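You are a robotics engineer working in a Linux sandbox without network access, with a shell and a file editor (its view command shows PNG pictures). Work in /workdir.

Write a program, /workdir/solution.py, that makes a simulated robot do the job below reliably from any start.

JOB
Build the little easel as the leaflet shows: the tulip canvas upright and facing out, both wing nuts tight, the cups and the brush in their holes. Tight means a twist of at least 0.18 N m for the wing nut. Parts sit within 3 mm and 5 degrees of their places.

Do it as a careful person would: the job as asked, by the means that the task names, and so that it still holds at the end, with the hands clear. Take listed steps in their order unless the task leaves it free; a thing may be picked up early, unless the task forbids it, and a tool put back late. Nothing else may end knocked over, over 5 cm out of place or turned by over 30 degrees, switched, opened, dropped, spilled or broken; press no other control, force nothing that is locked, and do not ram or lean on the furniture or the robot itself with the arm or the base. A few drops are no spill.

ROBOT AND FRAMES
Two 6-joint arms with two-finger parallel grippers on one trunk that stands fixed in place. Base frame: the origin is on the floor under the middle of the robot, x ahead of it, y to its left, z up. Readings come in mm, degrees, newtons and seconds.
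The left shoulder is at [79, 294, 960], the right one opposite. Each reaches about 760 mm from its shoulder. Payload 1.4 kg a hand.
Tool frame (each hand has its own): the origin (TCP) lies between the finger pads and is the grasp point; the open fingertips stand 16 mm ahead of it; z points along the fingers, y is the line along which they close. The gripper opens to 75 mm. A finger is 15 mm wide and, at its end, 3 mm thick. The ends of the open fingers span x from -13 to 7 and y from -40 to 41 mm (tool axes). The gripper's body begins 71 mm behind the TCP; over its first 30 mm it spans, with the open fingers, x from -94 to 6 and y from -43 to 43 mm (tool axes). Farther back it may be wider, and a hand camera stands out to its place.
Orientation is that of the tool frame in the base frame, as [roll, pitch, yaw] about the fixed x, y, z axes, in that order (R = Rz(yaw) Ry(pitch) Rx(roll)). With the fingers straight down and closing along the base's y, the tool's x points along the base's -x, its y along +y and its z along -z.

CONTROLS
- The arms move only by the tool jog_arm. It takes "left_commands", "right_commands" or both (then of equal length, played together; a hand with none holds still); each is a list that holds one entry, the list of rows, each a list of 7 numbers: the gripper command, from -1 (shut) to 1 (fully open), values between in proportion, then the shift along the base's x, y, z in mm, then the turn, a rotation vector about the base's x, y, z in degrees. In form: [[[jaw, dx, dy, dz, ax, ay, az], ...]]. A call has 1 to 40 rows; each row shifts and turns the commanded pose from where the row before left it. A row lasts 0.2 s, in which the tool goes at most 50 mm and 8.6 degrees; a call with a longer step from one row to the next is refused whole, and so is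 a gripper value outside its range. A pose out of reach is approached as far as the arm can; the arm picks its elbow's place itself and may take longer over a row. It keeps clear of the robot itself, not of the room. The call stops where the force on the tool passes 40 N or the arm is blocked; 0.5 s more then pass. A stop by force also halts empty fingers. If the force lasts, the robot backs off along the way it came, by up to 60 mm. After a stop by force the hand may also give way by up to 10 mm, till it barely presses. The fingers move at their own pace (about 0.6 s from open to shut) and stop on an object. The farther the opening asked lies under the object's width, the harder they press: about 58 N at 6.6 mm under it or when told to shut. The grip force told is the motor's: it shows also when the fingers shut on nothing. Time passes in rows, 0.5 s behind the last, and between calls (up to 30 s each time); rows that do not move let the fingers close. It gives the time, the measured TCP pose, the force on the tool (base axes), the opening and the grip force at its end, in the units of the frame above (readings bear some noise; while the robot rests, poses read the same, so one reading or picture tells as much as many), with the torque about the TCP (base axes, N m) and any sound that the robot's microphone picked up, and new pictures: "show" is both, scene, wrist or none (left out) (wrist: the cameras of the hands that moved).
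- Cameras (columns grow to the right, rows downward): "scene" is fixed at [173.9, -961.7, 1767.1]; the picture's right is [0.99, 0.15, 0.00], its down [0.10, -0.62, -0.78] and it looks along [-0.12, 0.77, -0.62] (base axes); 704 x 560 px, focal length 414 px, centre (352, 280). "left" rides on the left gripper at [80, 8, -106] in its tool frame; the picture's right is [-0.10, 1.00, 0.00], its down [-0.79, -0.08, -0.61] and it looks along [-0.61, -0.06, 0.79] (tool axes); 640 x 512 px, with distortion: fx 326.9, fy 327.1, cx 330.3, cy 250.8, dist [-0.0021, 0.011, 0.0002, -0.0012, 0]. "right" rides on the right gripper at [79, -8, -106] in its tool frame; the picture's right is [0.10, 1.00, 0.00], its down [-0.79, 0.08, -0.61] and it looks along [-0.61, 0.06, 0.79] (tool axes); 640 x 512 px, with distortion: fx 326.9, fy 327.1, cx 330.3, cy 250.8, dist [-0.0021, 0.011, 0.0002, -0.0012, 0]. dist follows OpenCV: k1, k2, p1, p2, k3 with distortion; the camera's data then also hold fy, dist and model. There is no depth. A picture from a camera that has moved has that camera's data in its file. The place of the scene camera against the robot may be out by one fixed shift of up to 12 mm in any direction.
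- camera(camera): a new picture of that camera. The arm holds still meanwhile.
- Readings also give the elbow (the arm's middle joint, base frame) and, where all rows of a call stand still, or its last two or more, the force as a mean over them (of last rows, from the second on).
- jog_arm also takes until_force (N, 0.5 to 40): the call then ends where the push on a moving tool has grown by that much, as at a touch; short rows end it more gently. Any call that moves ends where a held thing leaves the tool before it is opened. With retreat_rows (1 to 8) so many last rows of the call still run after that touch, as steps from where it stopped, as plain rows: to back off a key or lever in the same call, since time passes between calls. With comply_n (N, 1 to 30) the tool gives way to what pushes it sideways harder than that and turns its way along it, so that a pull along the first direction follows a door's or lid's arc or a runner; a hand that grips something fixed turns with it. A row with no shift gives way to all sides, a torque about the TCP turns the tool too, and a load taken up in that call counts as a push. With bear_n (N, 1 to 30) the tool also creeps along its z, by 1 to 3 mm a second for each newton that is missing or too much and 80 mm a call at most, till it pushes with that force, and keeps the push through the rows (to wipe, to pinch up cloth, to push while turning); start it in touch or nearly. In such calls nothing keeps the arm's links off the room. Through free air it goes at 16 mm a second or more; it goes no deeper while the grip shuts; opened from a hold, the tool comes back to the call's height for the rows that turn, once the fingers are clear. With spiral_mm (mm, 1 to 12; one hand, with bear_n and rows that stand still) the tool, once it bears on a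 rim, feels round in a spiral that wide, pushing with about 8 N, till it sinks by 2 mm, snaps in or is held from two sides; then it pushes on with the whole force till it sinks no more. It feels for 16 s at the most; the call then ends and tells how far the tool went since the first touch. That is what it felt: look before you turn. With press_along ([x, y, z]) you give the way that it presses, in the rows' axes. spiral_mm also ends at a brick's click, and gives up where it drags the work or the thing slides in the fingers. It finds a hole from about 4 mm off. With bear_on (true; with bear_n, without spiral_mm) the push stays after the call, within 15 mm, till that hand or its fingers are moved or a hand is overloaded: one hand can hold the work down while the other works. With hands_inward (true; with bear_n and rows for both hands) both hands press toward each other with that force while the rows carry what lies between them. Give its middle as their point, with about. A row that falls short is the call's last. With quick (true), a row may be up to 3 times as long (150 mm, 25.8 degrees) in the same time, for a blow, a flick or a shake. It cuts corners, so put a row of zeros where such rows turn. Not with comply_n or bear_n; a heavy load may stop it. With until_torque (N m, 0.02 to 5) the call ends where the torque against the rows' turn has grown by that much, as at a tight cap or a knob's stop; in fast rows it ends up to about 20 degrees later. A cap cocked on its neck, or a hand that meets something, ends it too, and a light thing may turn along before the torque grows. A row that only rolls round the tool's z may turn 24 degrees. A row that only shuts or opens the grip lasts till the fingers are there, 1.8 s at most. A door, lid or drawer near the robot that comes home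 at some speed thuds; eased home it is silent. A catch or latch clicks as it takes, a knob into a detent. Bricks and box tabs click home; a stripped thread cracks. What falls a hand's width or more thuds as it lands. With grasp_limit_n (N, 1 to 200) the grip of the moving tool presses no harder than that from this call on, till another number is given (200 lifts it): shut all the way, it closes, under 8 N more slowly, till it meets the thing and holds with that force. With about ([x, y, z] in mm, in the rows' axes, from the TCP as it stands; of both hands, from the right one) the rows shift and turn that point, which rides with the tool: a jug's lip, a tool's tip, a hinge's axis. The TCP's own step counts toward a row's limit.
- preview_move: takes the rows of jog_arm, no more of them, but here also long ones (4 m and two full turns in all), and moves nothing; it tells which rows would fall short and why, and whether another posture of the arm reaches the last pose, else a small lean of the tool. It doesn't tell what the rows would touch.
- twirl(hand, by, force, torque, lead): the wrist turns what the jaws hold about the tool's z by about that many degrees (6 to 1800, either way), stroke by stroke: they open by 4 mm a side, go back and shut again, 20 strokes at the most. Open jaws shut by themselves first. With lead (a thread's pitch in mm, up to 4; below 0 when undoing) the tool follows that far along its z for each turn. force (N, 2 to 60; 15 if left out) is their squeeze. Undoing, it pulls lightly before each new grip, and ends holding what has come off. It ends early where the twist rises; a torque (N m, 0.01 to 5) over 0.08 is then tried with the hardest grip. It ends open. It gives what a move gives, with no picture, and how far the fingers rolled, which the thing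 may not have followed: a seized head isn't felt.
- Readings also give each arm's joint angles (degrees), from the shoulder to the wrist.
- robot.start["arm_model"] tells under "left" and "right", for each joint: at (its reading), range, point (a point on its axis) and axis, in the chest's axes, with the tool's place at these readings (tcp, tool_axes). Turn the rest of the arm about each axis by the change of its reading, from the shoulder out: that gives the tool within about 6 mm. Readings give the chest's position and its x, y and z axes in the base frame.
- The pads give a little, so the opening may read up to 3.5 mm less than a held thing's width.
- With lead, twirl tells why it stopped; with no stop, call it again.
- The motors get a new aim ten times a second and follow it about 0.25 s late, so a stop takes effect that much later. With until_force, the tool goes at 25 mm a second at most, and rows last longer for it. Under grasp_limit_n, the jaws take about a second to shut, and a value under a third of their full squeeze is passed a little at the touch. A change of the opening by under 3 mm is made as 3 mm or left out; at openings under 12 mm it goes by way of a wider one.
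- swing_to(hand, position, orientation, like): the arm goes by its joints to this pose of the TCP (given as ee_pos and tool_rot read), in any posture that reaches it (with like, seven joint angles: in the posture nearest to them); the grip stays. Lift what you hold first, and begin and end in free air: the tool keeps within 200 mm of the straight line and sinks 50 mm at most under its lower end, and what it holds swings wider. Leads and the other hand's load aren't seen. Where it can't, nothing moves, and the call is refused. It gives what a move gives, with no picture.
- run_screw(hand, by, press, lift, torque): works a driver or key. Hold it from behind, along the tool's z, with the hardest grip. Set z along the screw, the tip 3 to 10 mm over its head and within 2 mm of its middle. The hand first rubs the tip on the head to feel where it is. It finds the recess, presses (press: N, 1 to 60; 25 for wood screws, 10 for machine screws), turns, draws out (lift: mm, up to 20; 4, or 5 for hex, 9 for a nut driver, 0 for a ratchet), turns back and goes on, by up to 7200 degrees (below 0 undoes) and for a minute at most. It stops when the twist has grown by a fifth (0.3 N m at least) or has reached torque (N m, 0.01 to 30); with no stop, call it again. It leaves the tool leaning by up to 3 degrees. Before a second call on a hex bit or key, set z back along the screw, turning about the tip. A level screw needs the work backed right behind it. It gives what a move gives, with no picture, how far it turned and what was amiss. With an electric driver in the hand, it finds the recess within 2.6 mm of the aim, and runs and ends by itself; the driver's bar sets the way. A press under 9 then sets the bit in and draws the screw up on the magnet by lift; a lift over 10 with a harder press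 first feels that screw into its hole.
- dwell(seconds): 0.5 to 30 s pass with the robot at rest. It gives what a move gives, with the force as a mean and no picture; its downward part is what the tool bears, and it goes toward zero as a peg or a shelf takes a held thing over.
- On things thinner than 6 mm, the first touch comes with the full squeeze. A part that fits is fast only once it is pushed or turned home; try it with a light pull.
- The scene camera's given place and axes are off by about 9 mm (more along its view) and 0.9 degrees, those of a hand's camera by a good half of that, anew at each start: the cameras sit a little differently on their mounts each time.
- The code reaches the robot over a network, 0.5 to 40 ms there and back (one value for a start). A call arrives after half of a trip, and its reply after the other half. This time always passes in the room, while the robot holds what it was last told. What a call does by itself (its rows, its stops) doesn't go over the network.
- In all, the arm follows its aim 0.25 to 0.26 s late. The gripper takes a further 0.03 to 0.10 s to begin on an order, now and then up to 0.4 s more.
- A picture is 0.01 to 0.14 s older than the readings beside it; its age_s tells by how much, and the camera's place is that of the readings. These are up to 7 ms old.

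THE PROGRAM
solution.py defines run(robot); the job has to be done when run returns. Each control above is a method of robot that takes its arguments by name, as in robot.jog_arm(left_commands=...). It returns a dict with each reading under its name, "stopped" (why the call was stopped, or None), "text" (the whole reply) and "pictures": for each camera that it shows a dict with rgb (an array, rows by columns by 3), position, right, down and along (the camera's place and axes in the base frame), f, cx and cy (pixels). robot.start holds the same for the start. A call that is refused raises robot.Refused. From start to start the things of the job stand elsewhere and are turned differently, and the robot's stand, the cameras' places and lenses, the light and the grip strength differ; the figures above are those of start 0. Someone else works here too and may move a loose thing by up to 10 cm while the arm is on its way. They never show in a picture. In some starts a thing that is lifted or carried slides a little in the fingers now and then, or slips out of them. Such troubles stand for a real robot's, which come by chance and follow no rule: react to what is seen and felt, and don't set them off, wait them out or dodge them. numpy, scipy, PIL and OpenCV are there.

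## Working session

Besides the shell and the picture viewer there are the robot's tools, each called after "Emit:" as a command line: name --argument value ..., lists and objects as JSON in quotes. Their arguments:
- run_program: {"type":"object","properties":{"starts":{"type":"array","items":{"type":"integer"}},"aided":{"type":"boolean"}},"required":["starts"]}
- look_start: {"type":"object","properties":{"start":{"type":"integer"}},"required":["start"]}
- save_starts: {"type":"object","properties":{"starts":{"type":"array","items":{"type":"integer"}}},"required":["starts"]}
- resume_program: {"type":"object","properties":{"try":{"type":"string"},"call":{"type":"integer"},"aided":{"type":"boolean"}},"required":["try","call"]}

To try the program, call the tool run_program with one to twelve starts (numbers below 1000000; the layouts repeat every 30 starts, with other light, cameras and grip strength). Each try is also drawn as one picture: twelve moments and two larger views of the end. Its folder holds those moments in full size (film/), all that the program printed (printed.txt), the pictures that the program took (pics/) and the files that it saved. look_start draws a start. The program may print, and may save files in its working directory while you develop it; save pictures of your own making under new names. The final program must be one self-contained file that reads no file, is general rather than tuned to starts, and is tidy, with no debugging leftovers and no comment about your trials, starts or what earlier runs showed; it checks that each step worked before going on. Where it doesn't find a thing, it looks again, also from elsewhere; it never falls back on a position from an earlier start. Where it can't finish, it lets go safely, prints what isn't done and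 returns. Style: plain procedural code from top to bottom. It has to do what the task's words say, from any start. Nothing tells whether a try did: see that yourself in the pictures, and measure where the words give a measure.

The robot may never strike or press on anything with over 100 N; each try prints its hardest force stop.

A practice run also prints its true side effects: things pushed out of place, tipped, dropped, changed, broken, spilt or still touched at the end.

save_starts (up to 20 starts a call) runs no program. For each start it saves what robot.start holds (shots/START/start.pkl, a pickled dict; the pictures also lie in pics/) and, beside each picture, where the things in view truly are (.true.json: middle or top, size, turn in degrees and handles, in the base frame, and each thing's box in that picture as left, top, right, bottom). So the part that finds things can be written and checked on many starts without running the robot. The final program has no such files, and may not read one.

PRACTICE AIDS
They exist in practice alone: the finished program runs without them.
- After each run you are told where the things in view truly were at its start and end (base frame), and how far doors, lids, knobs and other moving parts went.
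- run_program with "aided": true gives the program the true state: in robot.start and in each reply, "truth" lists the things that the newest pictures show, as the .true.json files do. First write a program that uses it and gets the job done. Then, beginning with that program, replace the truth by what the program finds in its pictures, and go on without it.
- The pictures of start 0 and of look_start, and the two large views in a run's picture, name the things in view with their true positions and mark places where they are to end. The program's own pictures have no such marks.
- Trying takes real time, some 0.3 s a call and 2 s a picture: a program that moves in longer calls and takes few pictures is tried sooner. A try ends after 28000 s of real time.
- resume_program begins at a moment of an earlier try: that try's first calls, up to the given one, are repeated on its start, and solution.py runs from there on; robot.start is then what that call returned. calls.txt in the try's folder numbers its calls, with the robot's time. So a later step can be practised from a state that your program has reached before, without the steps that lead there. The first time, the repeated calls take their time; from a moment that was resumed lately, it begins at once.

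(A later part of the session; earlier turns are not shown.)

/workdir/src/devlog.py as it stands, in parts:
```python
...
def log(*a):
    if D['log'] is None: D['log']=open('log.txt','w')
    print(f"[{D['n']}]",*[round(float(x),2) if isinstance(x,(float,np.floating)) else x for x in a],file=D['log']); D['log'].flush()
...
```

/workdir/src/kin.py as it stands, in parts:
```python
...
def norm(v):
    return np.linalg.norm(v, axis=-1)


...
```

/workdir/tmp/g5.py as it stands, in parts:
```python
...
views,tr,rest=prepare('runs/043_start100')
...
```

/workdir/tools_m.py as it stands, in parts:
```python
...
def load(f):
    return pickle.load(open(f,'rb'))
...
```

```bash
cd /workdir && for d in runs/047_* runs/046_*; do echo -n "${d#runs/} "; grep calibrate $d/log.txt | tail -1 | sed 's/  */ /g' | cut -c1-300; done; sed -n 150,185p src/kin.py
```

```text
047_start181 [122] calibrate 18 [3.06 5.8 ] [-0.6 0.1 -0.4 3.6 -2. -0.4 -0. 0. 0.1 0.5 0.6 -0. 16.8 3.2 -1.3 -0. -0.2 -0.5 -0.1 0. 0. ] [-0.5 -0.6 0.4 -0.3 -2.2 1. 0. 0. 0.1 0.5 0.6 0. 3.7 -4.8 0.6 0. -0.1 -0.6 -0.1 -0.1 -0. ]
047_start182 [105] calibrate 17 [1.89 4.74] [ 0. -0.6 -0.2 -2.9 0.6 -4.5 0. 0. 0.1 0.4 0.4 0. -10.1 -2.8 1.5 -0.1 -0.2 -1. -0.1 -0. 0. ] [ 0.4 -0.1 -0.7 0.1 2.9 -1.4 -0. 0. 0.1 0.6 0.4 0. -0.4 5. -0.1 -0.1 -0.3 -1.2 -0.1 0.1 0.1]
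047_start183 [91] calibrate 17 [2.96 6.22] [-0.1 -0.2 0.1 1.6 0.3 2.5 -0. 0. 0.1 0.5 0.5 -0. 10.8 2.6 0.5 0.1 -0.1 -0.6 -0.1 -0. -0.1] [-0. -0.4 -0.1 0.7 1.2 2.4 0. 0. 0.1 0.5 0.6 0. 5.7 -0.3 0.7 0.1 -0.2 -1.4 -0.2 0.1 0. ]
047_start185 [83] calibrate 17 [2.08 9.04] [ 0.1 -0.3 0.2 6.3 -0. 0.6 -0. 0. 0.1 0.5 0.5 -0. 29.2 2.1 -3.4 -0.1 -0.3 -1. -0.2 0. 0. ] [ 0. -0. -0.2 -2. 0.4 1.6 0. 0. 0.1 0.4 0.6 0. -6. -1.4 2.3 -0.1 0. -0.7 -0. -0. 0. ]
047_start186 [193] calibrate 18 [3.41 5.37] [-0.1 -0.3 0.1 2.3 -0.1 -1.9 -0. 0. 0.1 0.5 0.6 0. 13. 0.2 -1.1 0. -0.2 -1.1 -0.1 -0.1 -0. ] [-0.4 -0.6 0. -1.9 -1.7 -3.1 0. 0. 0. 0.5 0.6 0. -5.1 -1.9 0.1 -0.1 -0.1 -0.1 0. -0. 0. ]
047_start187 [71] calibrate 17 [3.13 6.04] [-0.5 0.1 -0.4 2.7 -1.6 -0.1 0. 0. 0.1 0.5 0.5 0. 13. 3.5 -1.6 -0.1 -0.3 -1.1 -0.2 0. 0. ] [-0.6 0.1 -0.4 1.7 -2. -3.3 0. 0.1 0.1 0.5 0.4 0. 9.3 -1.6 0.2 0.1 -0.3 -1. -0.2 0.1 -0. ]
047_start190 [281] calibrate 21 [2.73 5.21] [-0.2 -0.6 0.3 2.1 0.5 1. 0. 0. 0.1 0.5 0.3 -0. 12.4 -0. -0.6 -0.2 -0.3 -0.9 -0.2 -0.1 0. ] [-0.3 -0.2 -0.4 0.6 -0.1 0.7 0. 0. 0.1 0.6 0.3 -0. 4.9 -0.7 -1. -0. -0.2 -0.9 -0.1 0. 0. ]
047_start195 [91] calibrate 16 [2.35 5.42] [ 0.2 -0.9 -0. 2.5 1. 4.3 0. 0. 0.1 0.5 0.5 0. 13. 3.1 -3. -0.2 -0.3 -1. -0.2 -0. 0. ] [ 0.3 -0.2 -0.2 -0.3 2.1 -3.1 0. 0. 0.1 0.5 0.3 0. 0.4 4.9 1. -0.1 -0.4 -1.3 -0.1 0. 0. ]
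047_start196 [99] calibrate 17 [2.34 3.52] [ 0.3 -0.3 -0.5 0.4 0.6 3.5 -0. 0. 0.1 0.5 0.5 0. 2.4 4.5 -0.1 -0.1 -0.3 -1. -0.1 -0. 0. ] [ 0.4 0.4 -0.7 3.5 1.6 -0.9 0. 0. 0.1 0.6 0.4 0. 14.7 1.5 -1.8 -0. -0.4 -1.3 -0.1 -0. 0. ]
047_start197 [125] calibrate 13 [1.8 4.08] [-0. 0. -0.3 -0.4 2. 2.4 -0. 0. 0.1 0.6 0.3 0. -0.8 -2.4 0.7 0.1 -0. 0. -0.1 -0.1 -0.1] [-0.5 -0.5 0. 1.1 -0.6 2.4 -0. 0. 0.1 0.4 0.4 0. 8.3 -2.7 -0. 0.2 -0.2 -0.5 -0.1 0.1 -0.1]
046_start155 [44] calibrate 10 [2.05 2.7 ] [ 0.3 -0.1 0.4 5.7 -0.1 0.5 0. 0. 0.1 0.6 0.5 0. 29.6 2.8 1. -0. -0. -0.4 -0. -0. 0. ] [ 0.2 -0.5 -0.4 -1.1 0.4 2.1 0. 0. 0.1 0.4 0.6 -0. -4.4 -2.2 0.7 0. -0. -0.4 -0.1 -0.1 -0. ]
046_start158 [179] calibrate 18 [3.28 5.55] [ 0.3 -0.4 -0.2 1.5 2.1 -0.6 0. 0. 0. 0.5 0.6 0. 7.1 -1.6 -1.2 0.1 -0.1 -0.3 -0.1 -0.1 -0.1] [ 0.5 -0.6 0.1 1.7 1.6 -4.6 -0. 0. 0.1 0.4 0.4 0. 10.6 2.6 -0.7 0.1 -0.2 -0.7 -0.2 0. -0.1]
046_start160 [120] calibrate 17 [2.78 4.71] [-0.1 -0.7 0.2 2.4 0.4 1. -0. 0. 0.1 0.5 0.4 0. 12.6 0.5 -1. 0. -0.2 -0.8 -0.1 -0. -0. ] [-0.3 -0.3 -0.2 0.8 -0.2 0.9 -0. 0.1 0.1 0.6 0.7 0. 5.9 -0.8 -0.2 -0. -0.2 -0.5 -0.1 0. 0. ]
046_start161 [99] calibrate 22 [2.41 4.6 ] [-0.3 -0.6 0.2 -1.5 0.1 1.6 0. 0. 0.1 0.5 0.4 -0. -2.7 0.7 1.4 -0.1 -0.1 -0.6 -0. -0. 0. ] [-0.5 -0.1 0.1 -2.1 0.3 1.4 0. 0. 0.1 0.5 0.3 0. -3.6 0.9 2.9 0.1 -0.1 -1.2 -0.2 0.1 -0. ]
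046_start167 [151] calibrate 13 [1.85 2.66] [ 0. -0.1 -0. -0.4 1.9 2.4 -0. 0. 0.1 0.5 0.3 0. 0.5 -2. 0.9 0.2 0. 0. -0.1 0. -0.1] [-0.5 -0.4 -0.3 1.3 -0.7 2.3 0. 0. 0.1 0.4 0.4 -0. 8.2 -2.5 -1.1 0.1 -0.1 -0.8 -0.1 -0. -0.1]
046_start170 [141] calibrate 17 [2.46 5.74] [-0. -0.1 -0.3 1.2 0.3 3.9 -0. 0. 0.1 0.6 0.4 -0. 6. 3.2 -1.4 0.2 -0.2 -0.4 -0.2 0. -0.1] [ 0.1 -0.8 0.3 1.9 0. -1.2 0. 0. 0. 0.4 0.6 -0. 11.2 -0.6 -1.9 -0. -0.1 -0.5 -0.2 -0. -0. ]
046_start173 [72] calibrate 17 [2.06 3.27] [ 0.5 -0.8 0.6 -4.3 3.7 -1.5 0. 0. 0. 0.4 0.5 0. -14.3 -7.6 3.1 -0. -0.2 -1. -0.2 0. 0. ] [ 0.3 0.1 -0.6 5.3 1.1 0.9 0. 0. 0.1 0.5 0.5 0. 23.4 -0.4 -4. 0.2 -0.3 -0.8 -0. -0. -0.1]
046_start176 [145] calibrate 13 [1.76 5.52] [-0.2 -0. -0.3 -1.6 -1.7 2.4 -0. 0. -0. 0.4 0.6 -0. -5.7 6.8 0.1 0.2 -0. -0.1 -0.1 0.1 -0. ] [ 0.1 -0.7 -0.1 0.9 0.8 -2.3 0. 0. 0. 0.5 0.5 0. 4. 1.8 -1.7 0.2 -0.2 -0.6 -0.2 0. -0.1]
046_start178 [92] calibrate 17 [2.24 5.57] [-0. -0.2 -0.8 1.3 0.3 1.2 -0. 0. 0.1 0.5 0.5 0. 3.5 1.2 -1.4 -0.1 -0.2 -0.9 -0.1 -0.1 0. ] [-0.2 -0. -0.2 2.4 -0.4 -0.7 -0. 0. 0.1 0.6 0.8 0. 12.9 -0.7 -1.1 0.1 -0. -0.5 -0. 0. -0. ]
046_start179 [91] calibrate 17 [2.19 5.48] [-0.1 -0.7 0.3 -0.3 -0.1 0.1 -0. 0. 0. 0.4 0.6 0. 2. 1.5 0.3 -0.1 -0.2 -1. -0.1 -0. 0. ] [-0. -0.2 -0.1 0.5 1.6 0.8 -0. 0. 0.1 0.5 0.5 0. 5. 2.3 0.6 0. -0.2 -1.1 -0.2 0.1 0. ]
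def weight_torques(hand, q):
    """The torques (N m) that the arm's own weight puts on its joints."""
    links = chain(hand, q)
    at = np.stack([link[..., :3, 3] for link in links[:6]], -2)
    masses = [((at[..., j, :] + at[..., j + 1, :]) / 2, kg, j) for j, kg in ((1, 1.4), (2, 1.0), (3, 0.45))]
    moment = 0
    for centre, kg, last in masses + [(apply(links[6], [-40, 0, -100]), 0.9, 5)]:
        moment = moment + np.cross(centre[..., None, :] - at, -0.00981 * kg * UP) * (np.arange(6) <= last)[:, None]
    return (joint_axes(hand, links) * moment).sum(-1)


# An arm's errors: 6 joint offsets, 6 joint compliances, the shoulder's shift and the camera's shift and turn.
ARM_USUAL = np.array([0] * 6 + [0, 0.02, 0.08, 0.45, 0.45, 0] + [0] * 9)
ARM_SPREAD = np.array([0.5, 0.8, 0.8, 2, 1.5, 3] + [1e-3, 0.02, 0.08, 0.2, 0.3, 1e-3] + [2.5, 2.5, 3] + [0.4, 0.4, 0.7, 0.2, 0.2, 0.15])


def true_joints(hand, q):
    errors = S['errors'][hand]
    return q + errors[:6] + errors[6:12] * weight_torques(hand, q + errors[:6])


def true_pose(hand, q):
    """Where the tool truly is when the motors read q."""
    return frame(S['errors'][hand][12:15]) @ forward(hand, true_joints(hand, q))


def solve_arm(hand, T):
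    """The motors' readings that truly put the tool at T, and their slack to the limits."""
    errors = S['errors'][hand]
    q, stretch = joints(hand, frame(-errors[12:15]) @ T)
    q = q - errors[:6] - errors[6:12] * weight_torques(hand, q)
    return q, np.minimum(np.minimum(q - Q_LOW, Q_HIGH - q).min(-1), stretch)


def camera_pose(hand, q):
    return true_pose(hand, q) @ S['mount'][hand] @ twist(S['errors'][hand][15:])
```

```bash
cd /workdir && cat > tmp/t181.py <<'E'
import glob,re,collections
out=collections.defaultdict(list)
for f in sorted(glob.glob('runs/04[3-7]_*/log.txt')):
    kind=None;cur=None
    for l in open(f):
        m=re.search(r'=== FIT (\w+)',l)
        if m: kind=m.group(1)
        m=re.search(r'entered\? (\d+) (\S+)',l)
        if m: ent=float(m.group(2))
        m=re.search(r'home\? (-?[\d.]+) ',l)
        if m and kind!='washer': cur=[f[5:-8],ent,float(m.group(1)),[]]
        m=re.search(r'pushed ([\d.]+) (-?[\d.]+)',l)
        if m and cur: cur[3].append(float(m.group(2)))
        m=re.search(r'eased (-?[\d.]+)',l)
        if m and cur: out[kind].append(cur+[float(m.group(1))]); cur=None
for k,v in out.items():
    print(k,len(v),'stuck at first:',sum(c[2]>4 for c in v))
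    for c in v:
        if c[2]>6 or c[-1]>3: print('   ',c)
E
python tmp/t181.py
```

```text
upright 76 stuck at first: 0
ledge 33 stuck at first: 3
    ['043_start107', -12.06, 7.85, [3.4, -1.85], 0.81]
    ['043_start98', -7.71, 6.63, [5.75, -0.58], 2.26]
    ['047_start187', -3.41, 150.41, [155.18, 155.58, 154.79], 156.52]
clamp 35 stuck at first: 1
    ['043_start102', -8.55, 2.31, [1.93, 1.66, 0.27], 3.07]
    ['043_start102', -7.04, 3.28, [2.88, 2.3, 1.06], 3.44]
    ['045_start120', -4.22, 24.31, [24.24, 26.64, 26.87], 24.99]
crossbar 32 stuck at first: 0
cup 57 stuck at first: 0
brush 37 stuck at first: 3
    ['045_start138', -3.96, 3.41, [3.44, 3.02, 3.87], 3.58]
    ['045_start138', -4.25, 3.33, [3.33, 2.91, 3.69], 3.4]
    ['045_start142', -4.06, 3.07, [2.92, 2.42, 1.66], 3.44]
    ['045_start147', -5.49, 5.29, [5.07, 5.94, 6.39], 5.91]
    ['045_start147', -5.09, 3.22, [2.77, 2.38, 3.92], 3.62]
    ['045_start147', -8.06, 3.34, [3.55, 3.01, 3.96], 3.96]
    ['045_start147', -9.94, 3.1, [2.95, 2.16, 3.85], 3.35]
    ['045_start147', -4.33, 4.32, [4.33, 3.35, 5.34], 4.74]
    ['045_start147', -5.39, 4.74, [4.47, 3.56, 5.59], 4.99]
    ['046_start167', -3.23, 2.62, [2.75, 2.37, 3.43], 3.03]
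```

```bash
cd /workdir && cat tmp/fin.py; grep -h "TRUTH.*brush" runs/04[5-7]_*/log.txt | awk '{$1="";print}' | cut -c1-100 | tail -32; grep -n "BRUSH\b\|'brush'" src/parts.py src/models.py | cut -c1-260; tail -22 runs/047_start183/log.txt | cut -c1-150
```

```text
# final true offsets in the base frame, from the last truth seen of each kind:  python tmp/fin.py 046
import sys,glob,pickle,numpy as np
GOAL={'easel upright':[(55,35,848),(-55,35,848)],'ledge peg':[(55,26,788),(-55,26,788)],'canvas ledge':[(0,24.7,807.5)],'tulip canvas':[(0,16,853)],'canvas clamp':[(0,20.4,904)],'easel crossbar':[(0,35,932)],
'washer':[(55,35,939),(-55,35,939)],'wing nut':[(55,35,948),(-55,35,948)],'dipper cup':[(45,-50,767),(-45,-50,767)],'red paintbrush':[(103,-48,811)]}
for d in sorted(glob.glob('runs/%s_start*'%sys.argv[1])):
    last={}
    with open(d+'/views.pk','rb') as f:
        while f.peek(1):
            v=pickle.load(f); tr=v['truth'] or []; b=[t for t in tr if t['name']=='easel base']
            if not b: continue
            a=np.radians(b[0]['yaw']); R=np.array([[np.cos(a),np.sin(a),0],[-np.sin(a),np.cos(a),0],[0,0,1]])
            for t in tr:
                for k,g in enumerate(GOAL.get(t['name'],[])):
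                    off=R@(np.array(t['centre'])-[*b[0]['centre'][:2],0])-g
                    if np.linalg.norm(off)<30: last[t['name'].split()[-1][:5]+str(k)]=(off,(t['yaw']-b[0]['yaw']+180)%360-180,t['tilt'])
    print(d[5:],len(last),' '.join('%s%s y%.0f t%.0f'%(n,o.round(1),y,t) for n,(o,y,t) in last.items() if np.linalg.norm(o)>1.9 or t>3 or n=='canva0' and abs(y)>4))
 TRUTH red paintbrush [102.18 -47.79 45. ] yaw 17.0 tilt 0 [746.0, 876.0]
 TRUTH red paintbrush [102.54 -46.53 45. ] yaw 18.0 tilt 0 [746.0, 876.0]
 TRUTH red paintbrush [102.69 -48.69 45. ] yaw 75.0 tilt 0 [746.0, 876.0]
 TRUTH red paintbrush [101.91 -51.23 45. ] yaw 0.0 tilt 4 [746.0, 876.0]
 TRUTH red paintbrush [102.21 -48.6 45. ] yaw 133.0 tilt 0 [746.0, 876.0]
 TRUTH red paintbrush [103.33 -48.2 45. ] yaw -38.0 tilt 0 [746.0, 876.0]
 TRUTH red paintbrush [101.92 -47.42 45. ] yaw 45.0 tilt 0 [746.0, 876.0]
 TRUTH red paintbrush [102.84 -47.21 45. ] yaw 77.0 tilt 0 [746.0, 876.0]
 TRUTH red paintbrush [102.77 -48.05 45. ] yaw 17.0 tilt 0 [746.0, 876.0]
 TRUTH red paintbrush [102. -48. 45.] yaw 47.0 tilt 0 [746.0, 876.0]
 TRUTH red paintbrush [103.18 -47.81 45. ] yaw -18.0 tilt 0 [746.0, 876.0]
 TRUTH red paintbrush [102.02 -49.65 45. ] yaw 90.0 tilt 0 [746.0, 876.0]
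 TRUTH red paintbrush [103.38 -47.53 45. ] yaw 17.0 tilt 0 [746.0, 876.0]
 TRUTH red paintbrush [102.53 -47.54 45. ] yaw 17.0 tilt 0 [746.0, 876.0]
 TRUTH red paintbrush [103. -47. 45.] yaw 1.0 tilt 0 [746.0, 876.0]
 TRUTH red paintbrush [105.93 -51.97 45. ] yaw 0.0 tilt 5 [746.0, 876.0]
 TRUTH red paintbrush [102.25 -48.94 45. ] yaw 27.0 tilt 0 [746.0, 876.0]
 TRUTH red paintbrush [102.68 -46.44 45. ] yaw 0.0 tilt 0 [746.0, 876.0]
 TRUTH red paintbrush [102.2 -48.09 45. ] yaw 45.0 tilt 0 [746.0, 876.0]
 TRUTH red paintbrush [102.59 -48.24 45. ] yaw 0.0 tilt 0 [746.0, 876.0]
 TRUTH red paintbrush [102.77 -48.05 45. ] yaw 18.0 tilt 0 [746.0, 876.0]
src/parts.py:55:    'brush': dict(model=BRUSH, askew=(), colour='red', levels=(4,), weight=0.06, middle=(0, 0, 65), rest=shift(z=4.8) @ ry(90),
src/models.py:57:BRUSH = shape(2, rod((0, 0, 0), (0, 0, 82), 4.8), {'solids': rod((0, 0, 82), (0, 0, 130), 4.5)['solids']})
[990]   fit brush n 48 sup 0.98 [ 2.16 -0.21 -1.31 -0.21 -2.06  0.04]
[990] line_up [ 1.75  0.76 -0.2  -0.29 -0.21 -0.12  2.72 -0.23  2.05 -0.2  -1.63 -0.  ] [0.47 0.38 0.48 0.31 0.53 0.43]
[990] leans [28.   16.96 20.45 31.84] [34.41 37.55 21.48 25.45] [0, 1, 2, 3]
[992]   settle [ 1.53  0.32 -0.18] [-0.79 -1.37 -1.13]
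[994]   fit base n 202 sup 0.96 [ 0.37 -2.04  0.01  0.14  0.26 -0.06]
[994]   fit base n 91 sup 0.95 [-0.8  -2.27  1.41 -0.24  0.11  0.31]
[994]   fit held brush n 53 sup 0.83 [ 0.28 -0.06  0.07  0.16  0.06 -0.15]
[994]   fit mate n 202 sup 0.96 [ 1.94  0.6  -0.03 -0.27  0.12 -0.06]
[994]   fit mate n 91 sup 0.94 [ 2.09 -0.65  1.65 -0.03 -0.15  0.3 ]
[994]   fit brush n 50 sup 0.94 [ 4.02 -0.24 -2.96 -0.18 -2.78  0.04]
[994] line_up [ 2.33  1.76 -1.08 -0.29 -0.29  0.04  2.11 -0.24 -1.42 -0.21 -1.62 -0.  ] [0.46 0.37 0.52 0.3  0.53 0.43]
[995]   settle [ 0.02 -0.41 -1.08]
[996] entered? 0 -4.09
[997] home? -2.41 [-0.88 -0.88 -2.41]
[998] pushed 2.5 -2.36 [-1.16 -0.55 -2.36] [-0.48  0.63 -0.13] [0.6, 1.2, 0.1]
[999] eased -2.09 [-0.63  0.16 -2.09]
[1004]   fit base n 205 sup 0.94 [ 0.15 -2.3   0.08  0.19  0.16 -0.1 ]
[1004]   fit mate n 205 sup 0.94 [ 2.17  0.46  0.03 -0.17  0.19 -0.1 ]
[1004]   fit placed brush n 54 sup 0.94 [ -0.09   0.15   2.21  -0.7    0.04 135.  ]
[1004] placed brush right 0.94 54 0.94 [-0.09  0.15  2.21] 2.02
[1004]   TRUTH red paintbrush [105.93 -51.97  45.  ] yaw 0.0 tilt 5 [746.0, 876.0]
[1006] END 15 2066.4 181.26
```

```bash
cd /workdir && python tmp/fin.py 047 | cut -c1-200; awk '/=== FIT canvas/{p=1} /=== FIT clamp/{p=0} p' runs/047_start185/log.txt | grep -E "aside|entered|TRUTH|TROUBLE|placed c|fit canvas" | cut -c1-120 | head -75
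```

```text
047_start181 15 
047_start182 15 
047_start183 15 cup1[-1.   1.8  0. ] y-91 t0 paint0[ 2.9 -4.   0. ] y0 t5
047_start185 15 canva0[ 2.7 -1.8  0. ] y0 t1
047_start186 15 
047_start187 4 
047_start190 11 
047_start195 15 
047_start196 15 
047_start197 15 canva0[ 2.3 -0.9  0. ] y0 t1
[590]   fit canvas n 118 sup 0.98 [ 1.48  2.16  0.22 -0.01  0.01  0.02]
[605] entered? 0 -7.0
[608] aside 0.0 4.33
[615] entered? 1 -5.64
[618] aside 0.72 3.87
[621] aside -2.02 3.7
[625] aside 2.79 5.16
[629] aside 0.49 3.27
[636] entered? 2 -5.77
[639] aside -1.49 3.29
[643] aside 1.62 3.99
[647] aside 1.28 3.07
[651] aside -0.63 4.14
[657] entered? 3 -6.14
[660] aside 1.01 3.56
[664] aside 0.85 4.04
[667] aside -1.43 3.14
[671] aside -0.74 3.31
[678] entered? 4 -6.21
[681] aside 0.52 4.76
[688] entered? 5 -6.01
[692] aside -1.45 4.14
[696] aside 1.75 3.3
[699] aside 0.91 2.88
[705]   fit placed canvas n 0 sup 0.0 [-0. -0. -0. -0. -0. -0.]
[705] placed canvas right 0.0 0 0.0 [-0. -0. -0.] 0.0
[708]   fit placed canvas n 77 sup 0.9 [ 0.86  0.37  0.34  0.29  0.01 -0.7 ]
[708] placed canvas left 0.73 77 0.9 [0.86 0.37 0.34] 0.99
[708]   TRUTH tulip canvas [ 1.36 14.7  87.  ] yaw 0.0 tilt 1 [808.0, 898.0]
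```

```bash
cd /workdir && for d in runs/047_* runs/046_*; do echo -n "${d#runs/} "; grep -E "aside" $d/log.txt | awk '{printf "(%s,%s) ",$3,$4}' | cut -c1-130; echo -n " | "; grep "TRUTH tulip" $d/log.txt | tail -1 | cut -d' ' -f6-12 | tr '\n' ' '; echo; done
```

```text
047_start181 (-2.07,1.65) (0.94,0.96) (-0.03,1.05) 
 | canvas [ 0.53 14.13 87.  ] 
047_start182 (-0.67,0.76) (-1.13,0.82) (1.39,0.46) (2.66,1.17) (-0.23,0.78) 
 | canvas [ 0. 15. 87.] yaw 0.0 
047_start183 (-2.91,0.91) (2.32,1.41) (1.52,1.9) (-0.61,1.95) 
 | canvas [-0.31 15.03 87.  ] yaw 
047_start185 (0.0,4.33) (0.72,3.87) (-2.02,3.7) (2.79,5.16) (0.49,3.27) (-1.49,3.29) (1.62,3.99) (1.28,3.07) (-0.63,4.14) (1.01,3.56) (0.85,4.0
 | canvas [ 1.36 14.7  87.  
047_start186 (-2.63,1.63) (2.08,1.3) (2.33,1.52) (-0.36,1.49) 
 | canvas [-0.56 15.99 87.  ] yaw 
047_start187  | 
047_start190 (-0.66,0.72) (-1.61,2.09) (-0.3,0.5) 
 | canvas [-0.52 14.55 87.  ] yaw 
047_start195 (-0.95,0.74) (0.05,1.14) 
 | canvas [-0.6  16.11 87.  ] 
047_start196 (-0.12,1.63) 
 | canvas [-0.31 15.03 87.  ] yaw 
047_start197 (1.77,1.81) (0.25,1.35) 
 | canvas [ 0.09 14.87 88.  ] 
046_start155  | 
046_start158 (0.49,1.73) 
 | canvas [ 0.87 16.47 88.  ] 
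046_start160 (-1.07,1.78) (1.47,1.25) (0.65,1.61) 
 | canvas [ 0. 15. 87.] yaw 0.0 
046_start161 (-2.02,1.53) (2.57,1.86) (0.07,2.94) 
 | canvas [ 0.74 15.02 87.  ] 
046_start167 (-0.61,0.82) 
 | canvas [-1.79 15.55 88.  ] yaw 
046_start170 (-0.02,0.76) 
 | canvas [ 2. 16. 87.] yaw 0.0 
046_start173 (-3.43,1.62) (1.3,2.44) (2.18,1.02) (0.91,1.85) 
 | canvas [ 0.28 16.   87. 
046_start176 (0.8,2.56) 
 | canvas [ 1.45 16.43 87.  ] 
046_start178 (1.75,1.74) (-1.73,2.49) (-0.48,2.43) 
 | canvas [-1.28 15.98 87.  ] yaw 
046_start179 (-0.91,2.38) 
 | canvas [-0.59 16.48 88.  ] yaw 
```

```bash
cd /workdir && cat > tmp/t182.py <<'E'
import sys,glob,pickle,numpy as np,re
for d in sorted(sum([glob.glob('runs/%s_start*'%p) for p in sys.argv[1:]],[])):
    marks=[(int(m.group(1)),m.group(2)) for m in re.finditer(r'\[(\d+)\] === FIT (\w+)',open(d+'/log.txt').read())]
    per={}
    with open(d+'/views.pk','rb') as f:
        while f.peek(1):
            v=pickle.load(f); tr=v['truth'] or []; b=[t for t in tr if t['name']=='easel base']
            if not b: continue
            a=np.radians(b[0]['yaw']); R=np.array([[np.cos(a),np.sin(a),0],[-np.sin(a),np.cos(a),0],[0,0,1]])
            for t in tr:
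                if t['name']=='tulip canvas':
                    off=R@(np.array(t['centre'])-[*b[0]['centre'][:2],0])-[0,16,853]
                    st=[k for n,k in marks if n<=v['n']]
                    if np.linalg.norm(off)<6 and st: per.setdefault(st[-1],[]).append(off[:2])
    print(d[5:],' '.join('%s %s'%(k[:3],np.array(o)[-1 if k=='canvas' else 0].round(1)) for k,o in per.items()))
E
python tmp/t182.py 046 047
```

```text
046_start155 
046_start158 can [0.9 0.5] cla [0.9 0.5] cro [ 1.1 -0.5] was [ 2.  -0.3] nut [ 2.  -0.3] cup [1.9 0.7] bru [1.9 0.7]
046_start160 can [ 0. -1.] cla [ 0. -1.] cro [ 0. -1.] was [ 0. -2.] nut [ 0. -1.]
046_start161 can [ 1.7 -1. ] cla [ 0.7 -1. ] cro [ 0.7 -1. ] was [ 0.7 -1. ] nut [ 0.7 -1. ] cup [0.7 0. ] bru [0.7 0. ]
046_start167 can [-0.8 -0.8] cla [-1.8 -0.5] cro [-0.8 -0.8] was [-0.8 -0.8] nut [-0.8 -0.8] cup [ 0.4 -0.2] bru [ 0.4 -0.2]
046_start170 can [0. 0.] cla [2. 0.] cro [ 3. -1.] was [ 3. -1.] nut [ 3. -1.] cup [3. 0.] bru [3. 0.]
046_start173 can [ 0.3 -0. ] cla [ 0.3 -0. ] cro [ 2.3 -1. ] was [ 1.3 -1. ] nut [ 1.3 -1. ] cup [ 1.3 -0. ] bru [ 1.3 -0. ]
046_start176 can [1.4 0.4] cla [1.4 0.4] cro [ 1.6 -0.6] was [ 1.6 -0.6] nut [ 1.6 -0.6] cup [ 1.6 -0.6] bru [ 1.6 -0.6]
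046_start178 can [-1.3 -0. ] cla [-1.3 -0. ] cro [-0.3 -0. ] was [-0.3 -0. ] nut [-0.3 -0. ] cup [-0.3 -0. ] bru [-0.3 -0. ]
046_start179 can [-0.6  0.5] cla [-0.6  0.5] cro [0.4 0.3] was [0.4 0.3] nut [0.4 0.3] cup [0.4 0.3] bru [0.4 0.3]
047_start181 can [ 0.5 -1.9] cla [ 0.5 -1.9] cro [ 1.4 -0.8] was [ 1.4 -0.8] nut [ 1.4 -0.8] cup [0.3 0.1] bru [0.3 0.1]
047_start182 can [ 0. -1.] cla [ 0. -1.] cro [ 1. -1.] was [ 1. -1.] nut [ 1. -1.] cup [ 0. -1.] bru [ 0. -1.]
047_start183 can [-0.3 -1. ] cla [-0.3 -1. ] cro [-0.3 -1. ] was [-0.3 -1. ] nut [ 0.7 -0.9] cup [0.6 0.1] bru [0.6 0.1]
047_start185 can [ 1.4 -1.3] cla [ 1.4 -1.3] cro [ 2.7 -1.8] was [ 2.7 -1.8] nut [ 2.3 -0.9] cup [ 2.3 -0.9] bru [ 2.3 -0.9]
047_start186 can [-0.6 -0. ] cla [-0.6 -0. ] cro [-0.5 -1. ] was [ 0.5 -1. ] nut [0.4 0. ] cup [-0.6 -0. ] bru [-0.6 -0. ]
047_start187 
047_start190 can [-0.8 -0.5] cla [-0.5 -1.4] cro [ 0.4 -1.1] was [-0.5 -1.4] nut [-0.8 -0.5]
047_start195 can [-0.6  0.1] cla [-0.6  0.1] cro [-0.7 -0.9] was [-0.7 -0.9] nut [-0.7 -0.9] cup [-0.6  0.1] bru [-0.6  0.1]
047_start196 can [-0.3 -1. ] cla [-0.3 -1. ] cro [ 1.7 -0.8] was [ 0.7 -0.9] nut [ 0.7 -0.9] cup [0.6 0.1] bru [ 0.7 -0.9]
047_start197 can [ 0.1 -1.1] cla [ 0.1 -1.1] cro [ 1.  -1.5] was [ 1.4 -0.5] nut [ 1.4 -0.5] cup [ 2.3 -0.9] bru [ 2.3 -0.9]
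```

```bash
cd /workdir && cat > tmp/t183.py <<'E'
import sys,glob,pickle,numpy as np,re
for d in sorted(sum([glob.glob('runs/%s'%p) for p in sys.argv[1:]],[])):
    L=open(d+'/log.txt').read()
    a=[int(m.group(1)) for m in re.finditer(r'\[(\d+)\] === FIT clamp',L)]; b=[int(m.group(1)) for m in re.finditer(r'\[(\d+)\] === FIT cross',L)]
    if not a or not b: continue
    hand=re.findall(r'=== FIT clamp (\w+)',L)[-1]
    ev={int(m.group(1)):m.group(2) for m in re.finditer(r'\[(\d+)\] (entered\?|home\?|pushed|eased)',L)}
    out=[];last=None
    with open(d+'/calls.pk','rb') as f:
        while f.peek(1):
            c=pickle.load(f)
            if not a[-1]<c['n']<=b[0]: continue
            tr=c['now'].get('truth') or []; B=[t for t in tr if t['name']=='easel base']; C=[t for t in tr if t['name']=='tulip canvas']
            if c['n'] in ev: out.append(ev[c['n']][:3])
            if B and C:
                x=round(float((np.array(C[0]['centre'][:2])-B[0]['centre'][:2])@[np.cos(np.radians(B[0]['yaw'])),np.sin(np.radians(B[0]['yaw']))]),1)
                if x!=last: out.append(x); last=x
    print(d[5:],hand,*out)
E
python tmp/t183.py '046_*' '047_*'
```

```text
046_start158 left 0.9 ent -0.9 hom 0.9 pus 1.1 eas pus
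046_start160 left 0.0 ent -1.0 hom 0.0 pus -1.0 eas 0.0
046_start161 left 0.7 ent ent ent hom pus eas
046_start167 left -1.8 ent -2.7 hom -0.5 pus -0.8 eas
046_start170 left 2.0 1.0 ent ent 2.0 hom pus 3.0 eas
046_start173 left 0.3 ent -0.7 hom 1.3 pus pus pus 2.3 eas
046_start176 right 1.4 ent ent 1.6 hom 1.4 pus eas 1.6 1.4 1.6
046_start178 left -1.3 ent hom pus -0.3 eas
046_start179 left -0.6 ent -1.8 hom -0.6 pus 0.4 eas
047_start181 left 0.5 ent -0.6 0.4 ent -0.3 hom 1.4 pus eas 1.5 1.4
047_start182 left 0.0 ent 1.0 ent 0.0 ent hom 1.0 pus pus eas
047_start183 right -0.3 ent 0.7 ent hom -0.3 pus eas
047_start185 left 1.4 ent 1.8 hom 2.7 pus eas
047_start186 left -0.6 ent -1.5 hom -1.6 pus eas -1.5 -0.5
047_start190 left -0.5 ent -1.5 hom 0.1 pus -0.5 eas 0.4
047_start195 left -0.6 ent -1.7 hom -0.7 pus eas
047_start196 left -0.3 ent -0.2 hom 1.7 pus 0.7 pus 1.7 eas
047_start197 left 0.1 ent -0.8 hom 1.4 pus eas 1.0
```

```bash
cd /workdir && for d in runs/04[2-7]_*; do s=$(grep -h "TROUBLE" $d/log.txt | grep -E "slipped|slid" | sed -E 's/.*TROUBLE the ([a-z]+).* (slipped|slid).*/\1:\2/' | tr '\n' ' '); e=$(grep END $d/log.txt | awk '{print $3}'); echo -n "${d#runs/}=$e $s; "; done | sed 's/_start/_/g' | fold -w 200; echo; grep -h TROUBLE runs/04[5-7]_*/log.txt | sed -E 's/.*TROUBLE //; s/ [12] / /; s/(left|right)/X/' | sort | uniq -c | sort -rn | head -40
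```

```text
042_23=15 ; 043_100=0 ; 043_102=15 ; 043_107=15 ; 043_110=4 ; 043_116=3 ; 043_118=15 ; 043_119=15 ; 043_91=15 ; 043_95=3 ; 043_98=15 ; 044_0= ; 045_120=13 ledge:slipped cup:slipped ; 045_124=15 ; 045_
129=15 clamp:slipped ; 045_133=9 washer:slipped ; 045_138=15 ; 045_141=15 base:slipped ; 045_142=15 ; 045_144=3 base:slipped ; 045_145=3 ; 045_147=15 washer:slipped ; 046_155=0 base:slid base:slid bas
e:slid base:slid base:slid base:slid base:slid base:slid base:slid base:slid ; 046_158=15 base:slipped cup:slid ; 046_160=11 ledge:slipped ; 046_161=15 ; 046_167=15 ; 046_170=15 ; 046_173=15 ; 046_176
=15 clamp:slipped ; 046_178=14 ledge:slipped ledge:slipped ; 046_179=15 ; 047_181=15 ; 047_182=15 ; 047_183=15 upright:slipped ; 047_185=15 peg:slid ; 047_186=15 base:slipped ledge:slipped ; 047_187=4
 ; 047_190=11 ; 047_195=15 ; 047_196=15 base:slipped ; 047_197=15 ; 
     19 the X hand was held up 
     17 the peg is not where it was 
     15 the nut is out of reach 
     11 the cup was not found 
     10 the base cannot be slid to a place within reach 
      9 the washer is out of reach 
      9 the brush is out of reach 
      7 the X arm was stopped on its way 
      5 the nut is not where it was 
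      5 the ledge slipped out of the fingers 
      5 the base slipped out of the fingers 
      4 there is no room to press the peg home 
      4 the fingers missed the base 
      4 the cup is not where it was 
      3 the upX is not where it was 
      3 the base is not where it was 
      2 the washer slipped out of the fingers 
      2 the ledge is not where it was 
      2 the clamp slipped out of the fingers 
      1 the washer is not where it was 
      1 the washer did not go in 
      1 the upX slipped out of the fingers 
      1 the peg has slid in the fingers 
      1 the fingers missed the washer 
      1 the cup slipped out of the fingers 
      1 the cup has slid in the fingers 
      1 the clamp is not where it was 
      1 the canvas is not where it was 
      1 the brush is not where it was 
      1 the brush did not go in grep: runs/044_start0/log.txt: No such file or directory
grep: runs/044_start0/log.txt: No such file or directory
```

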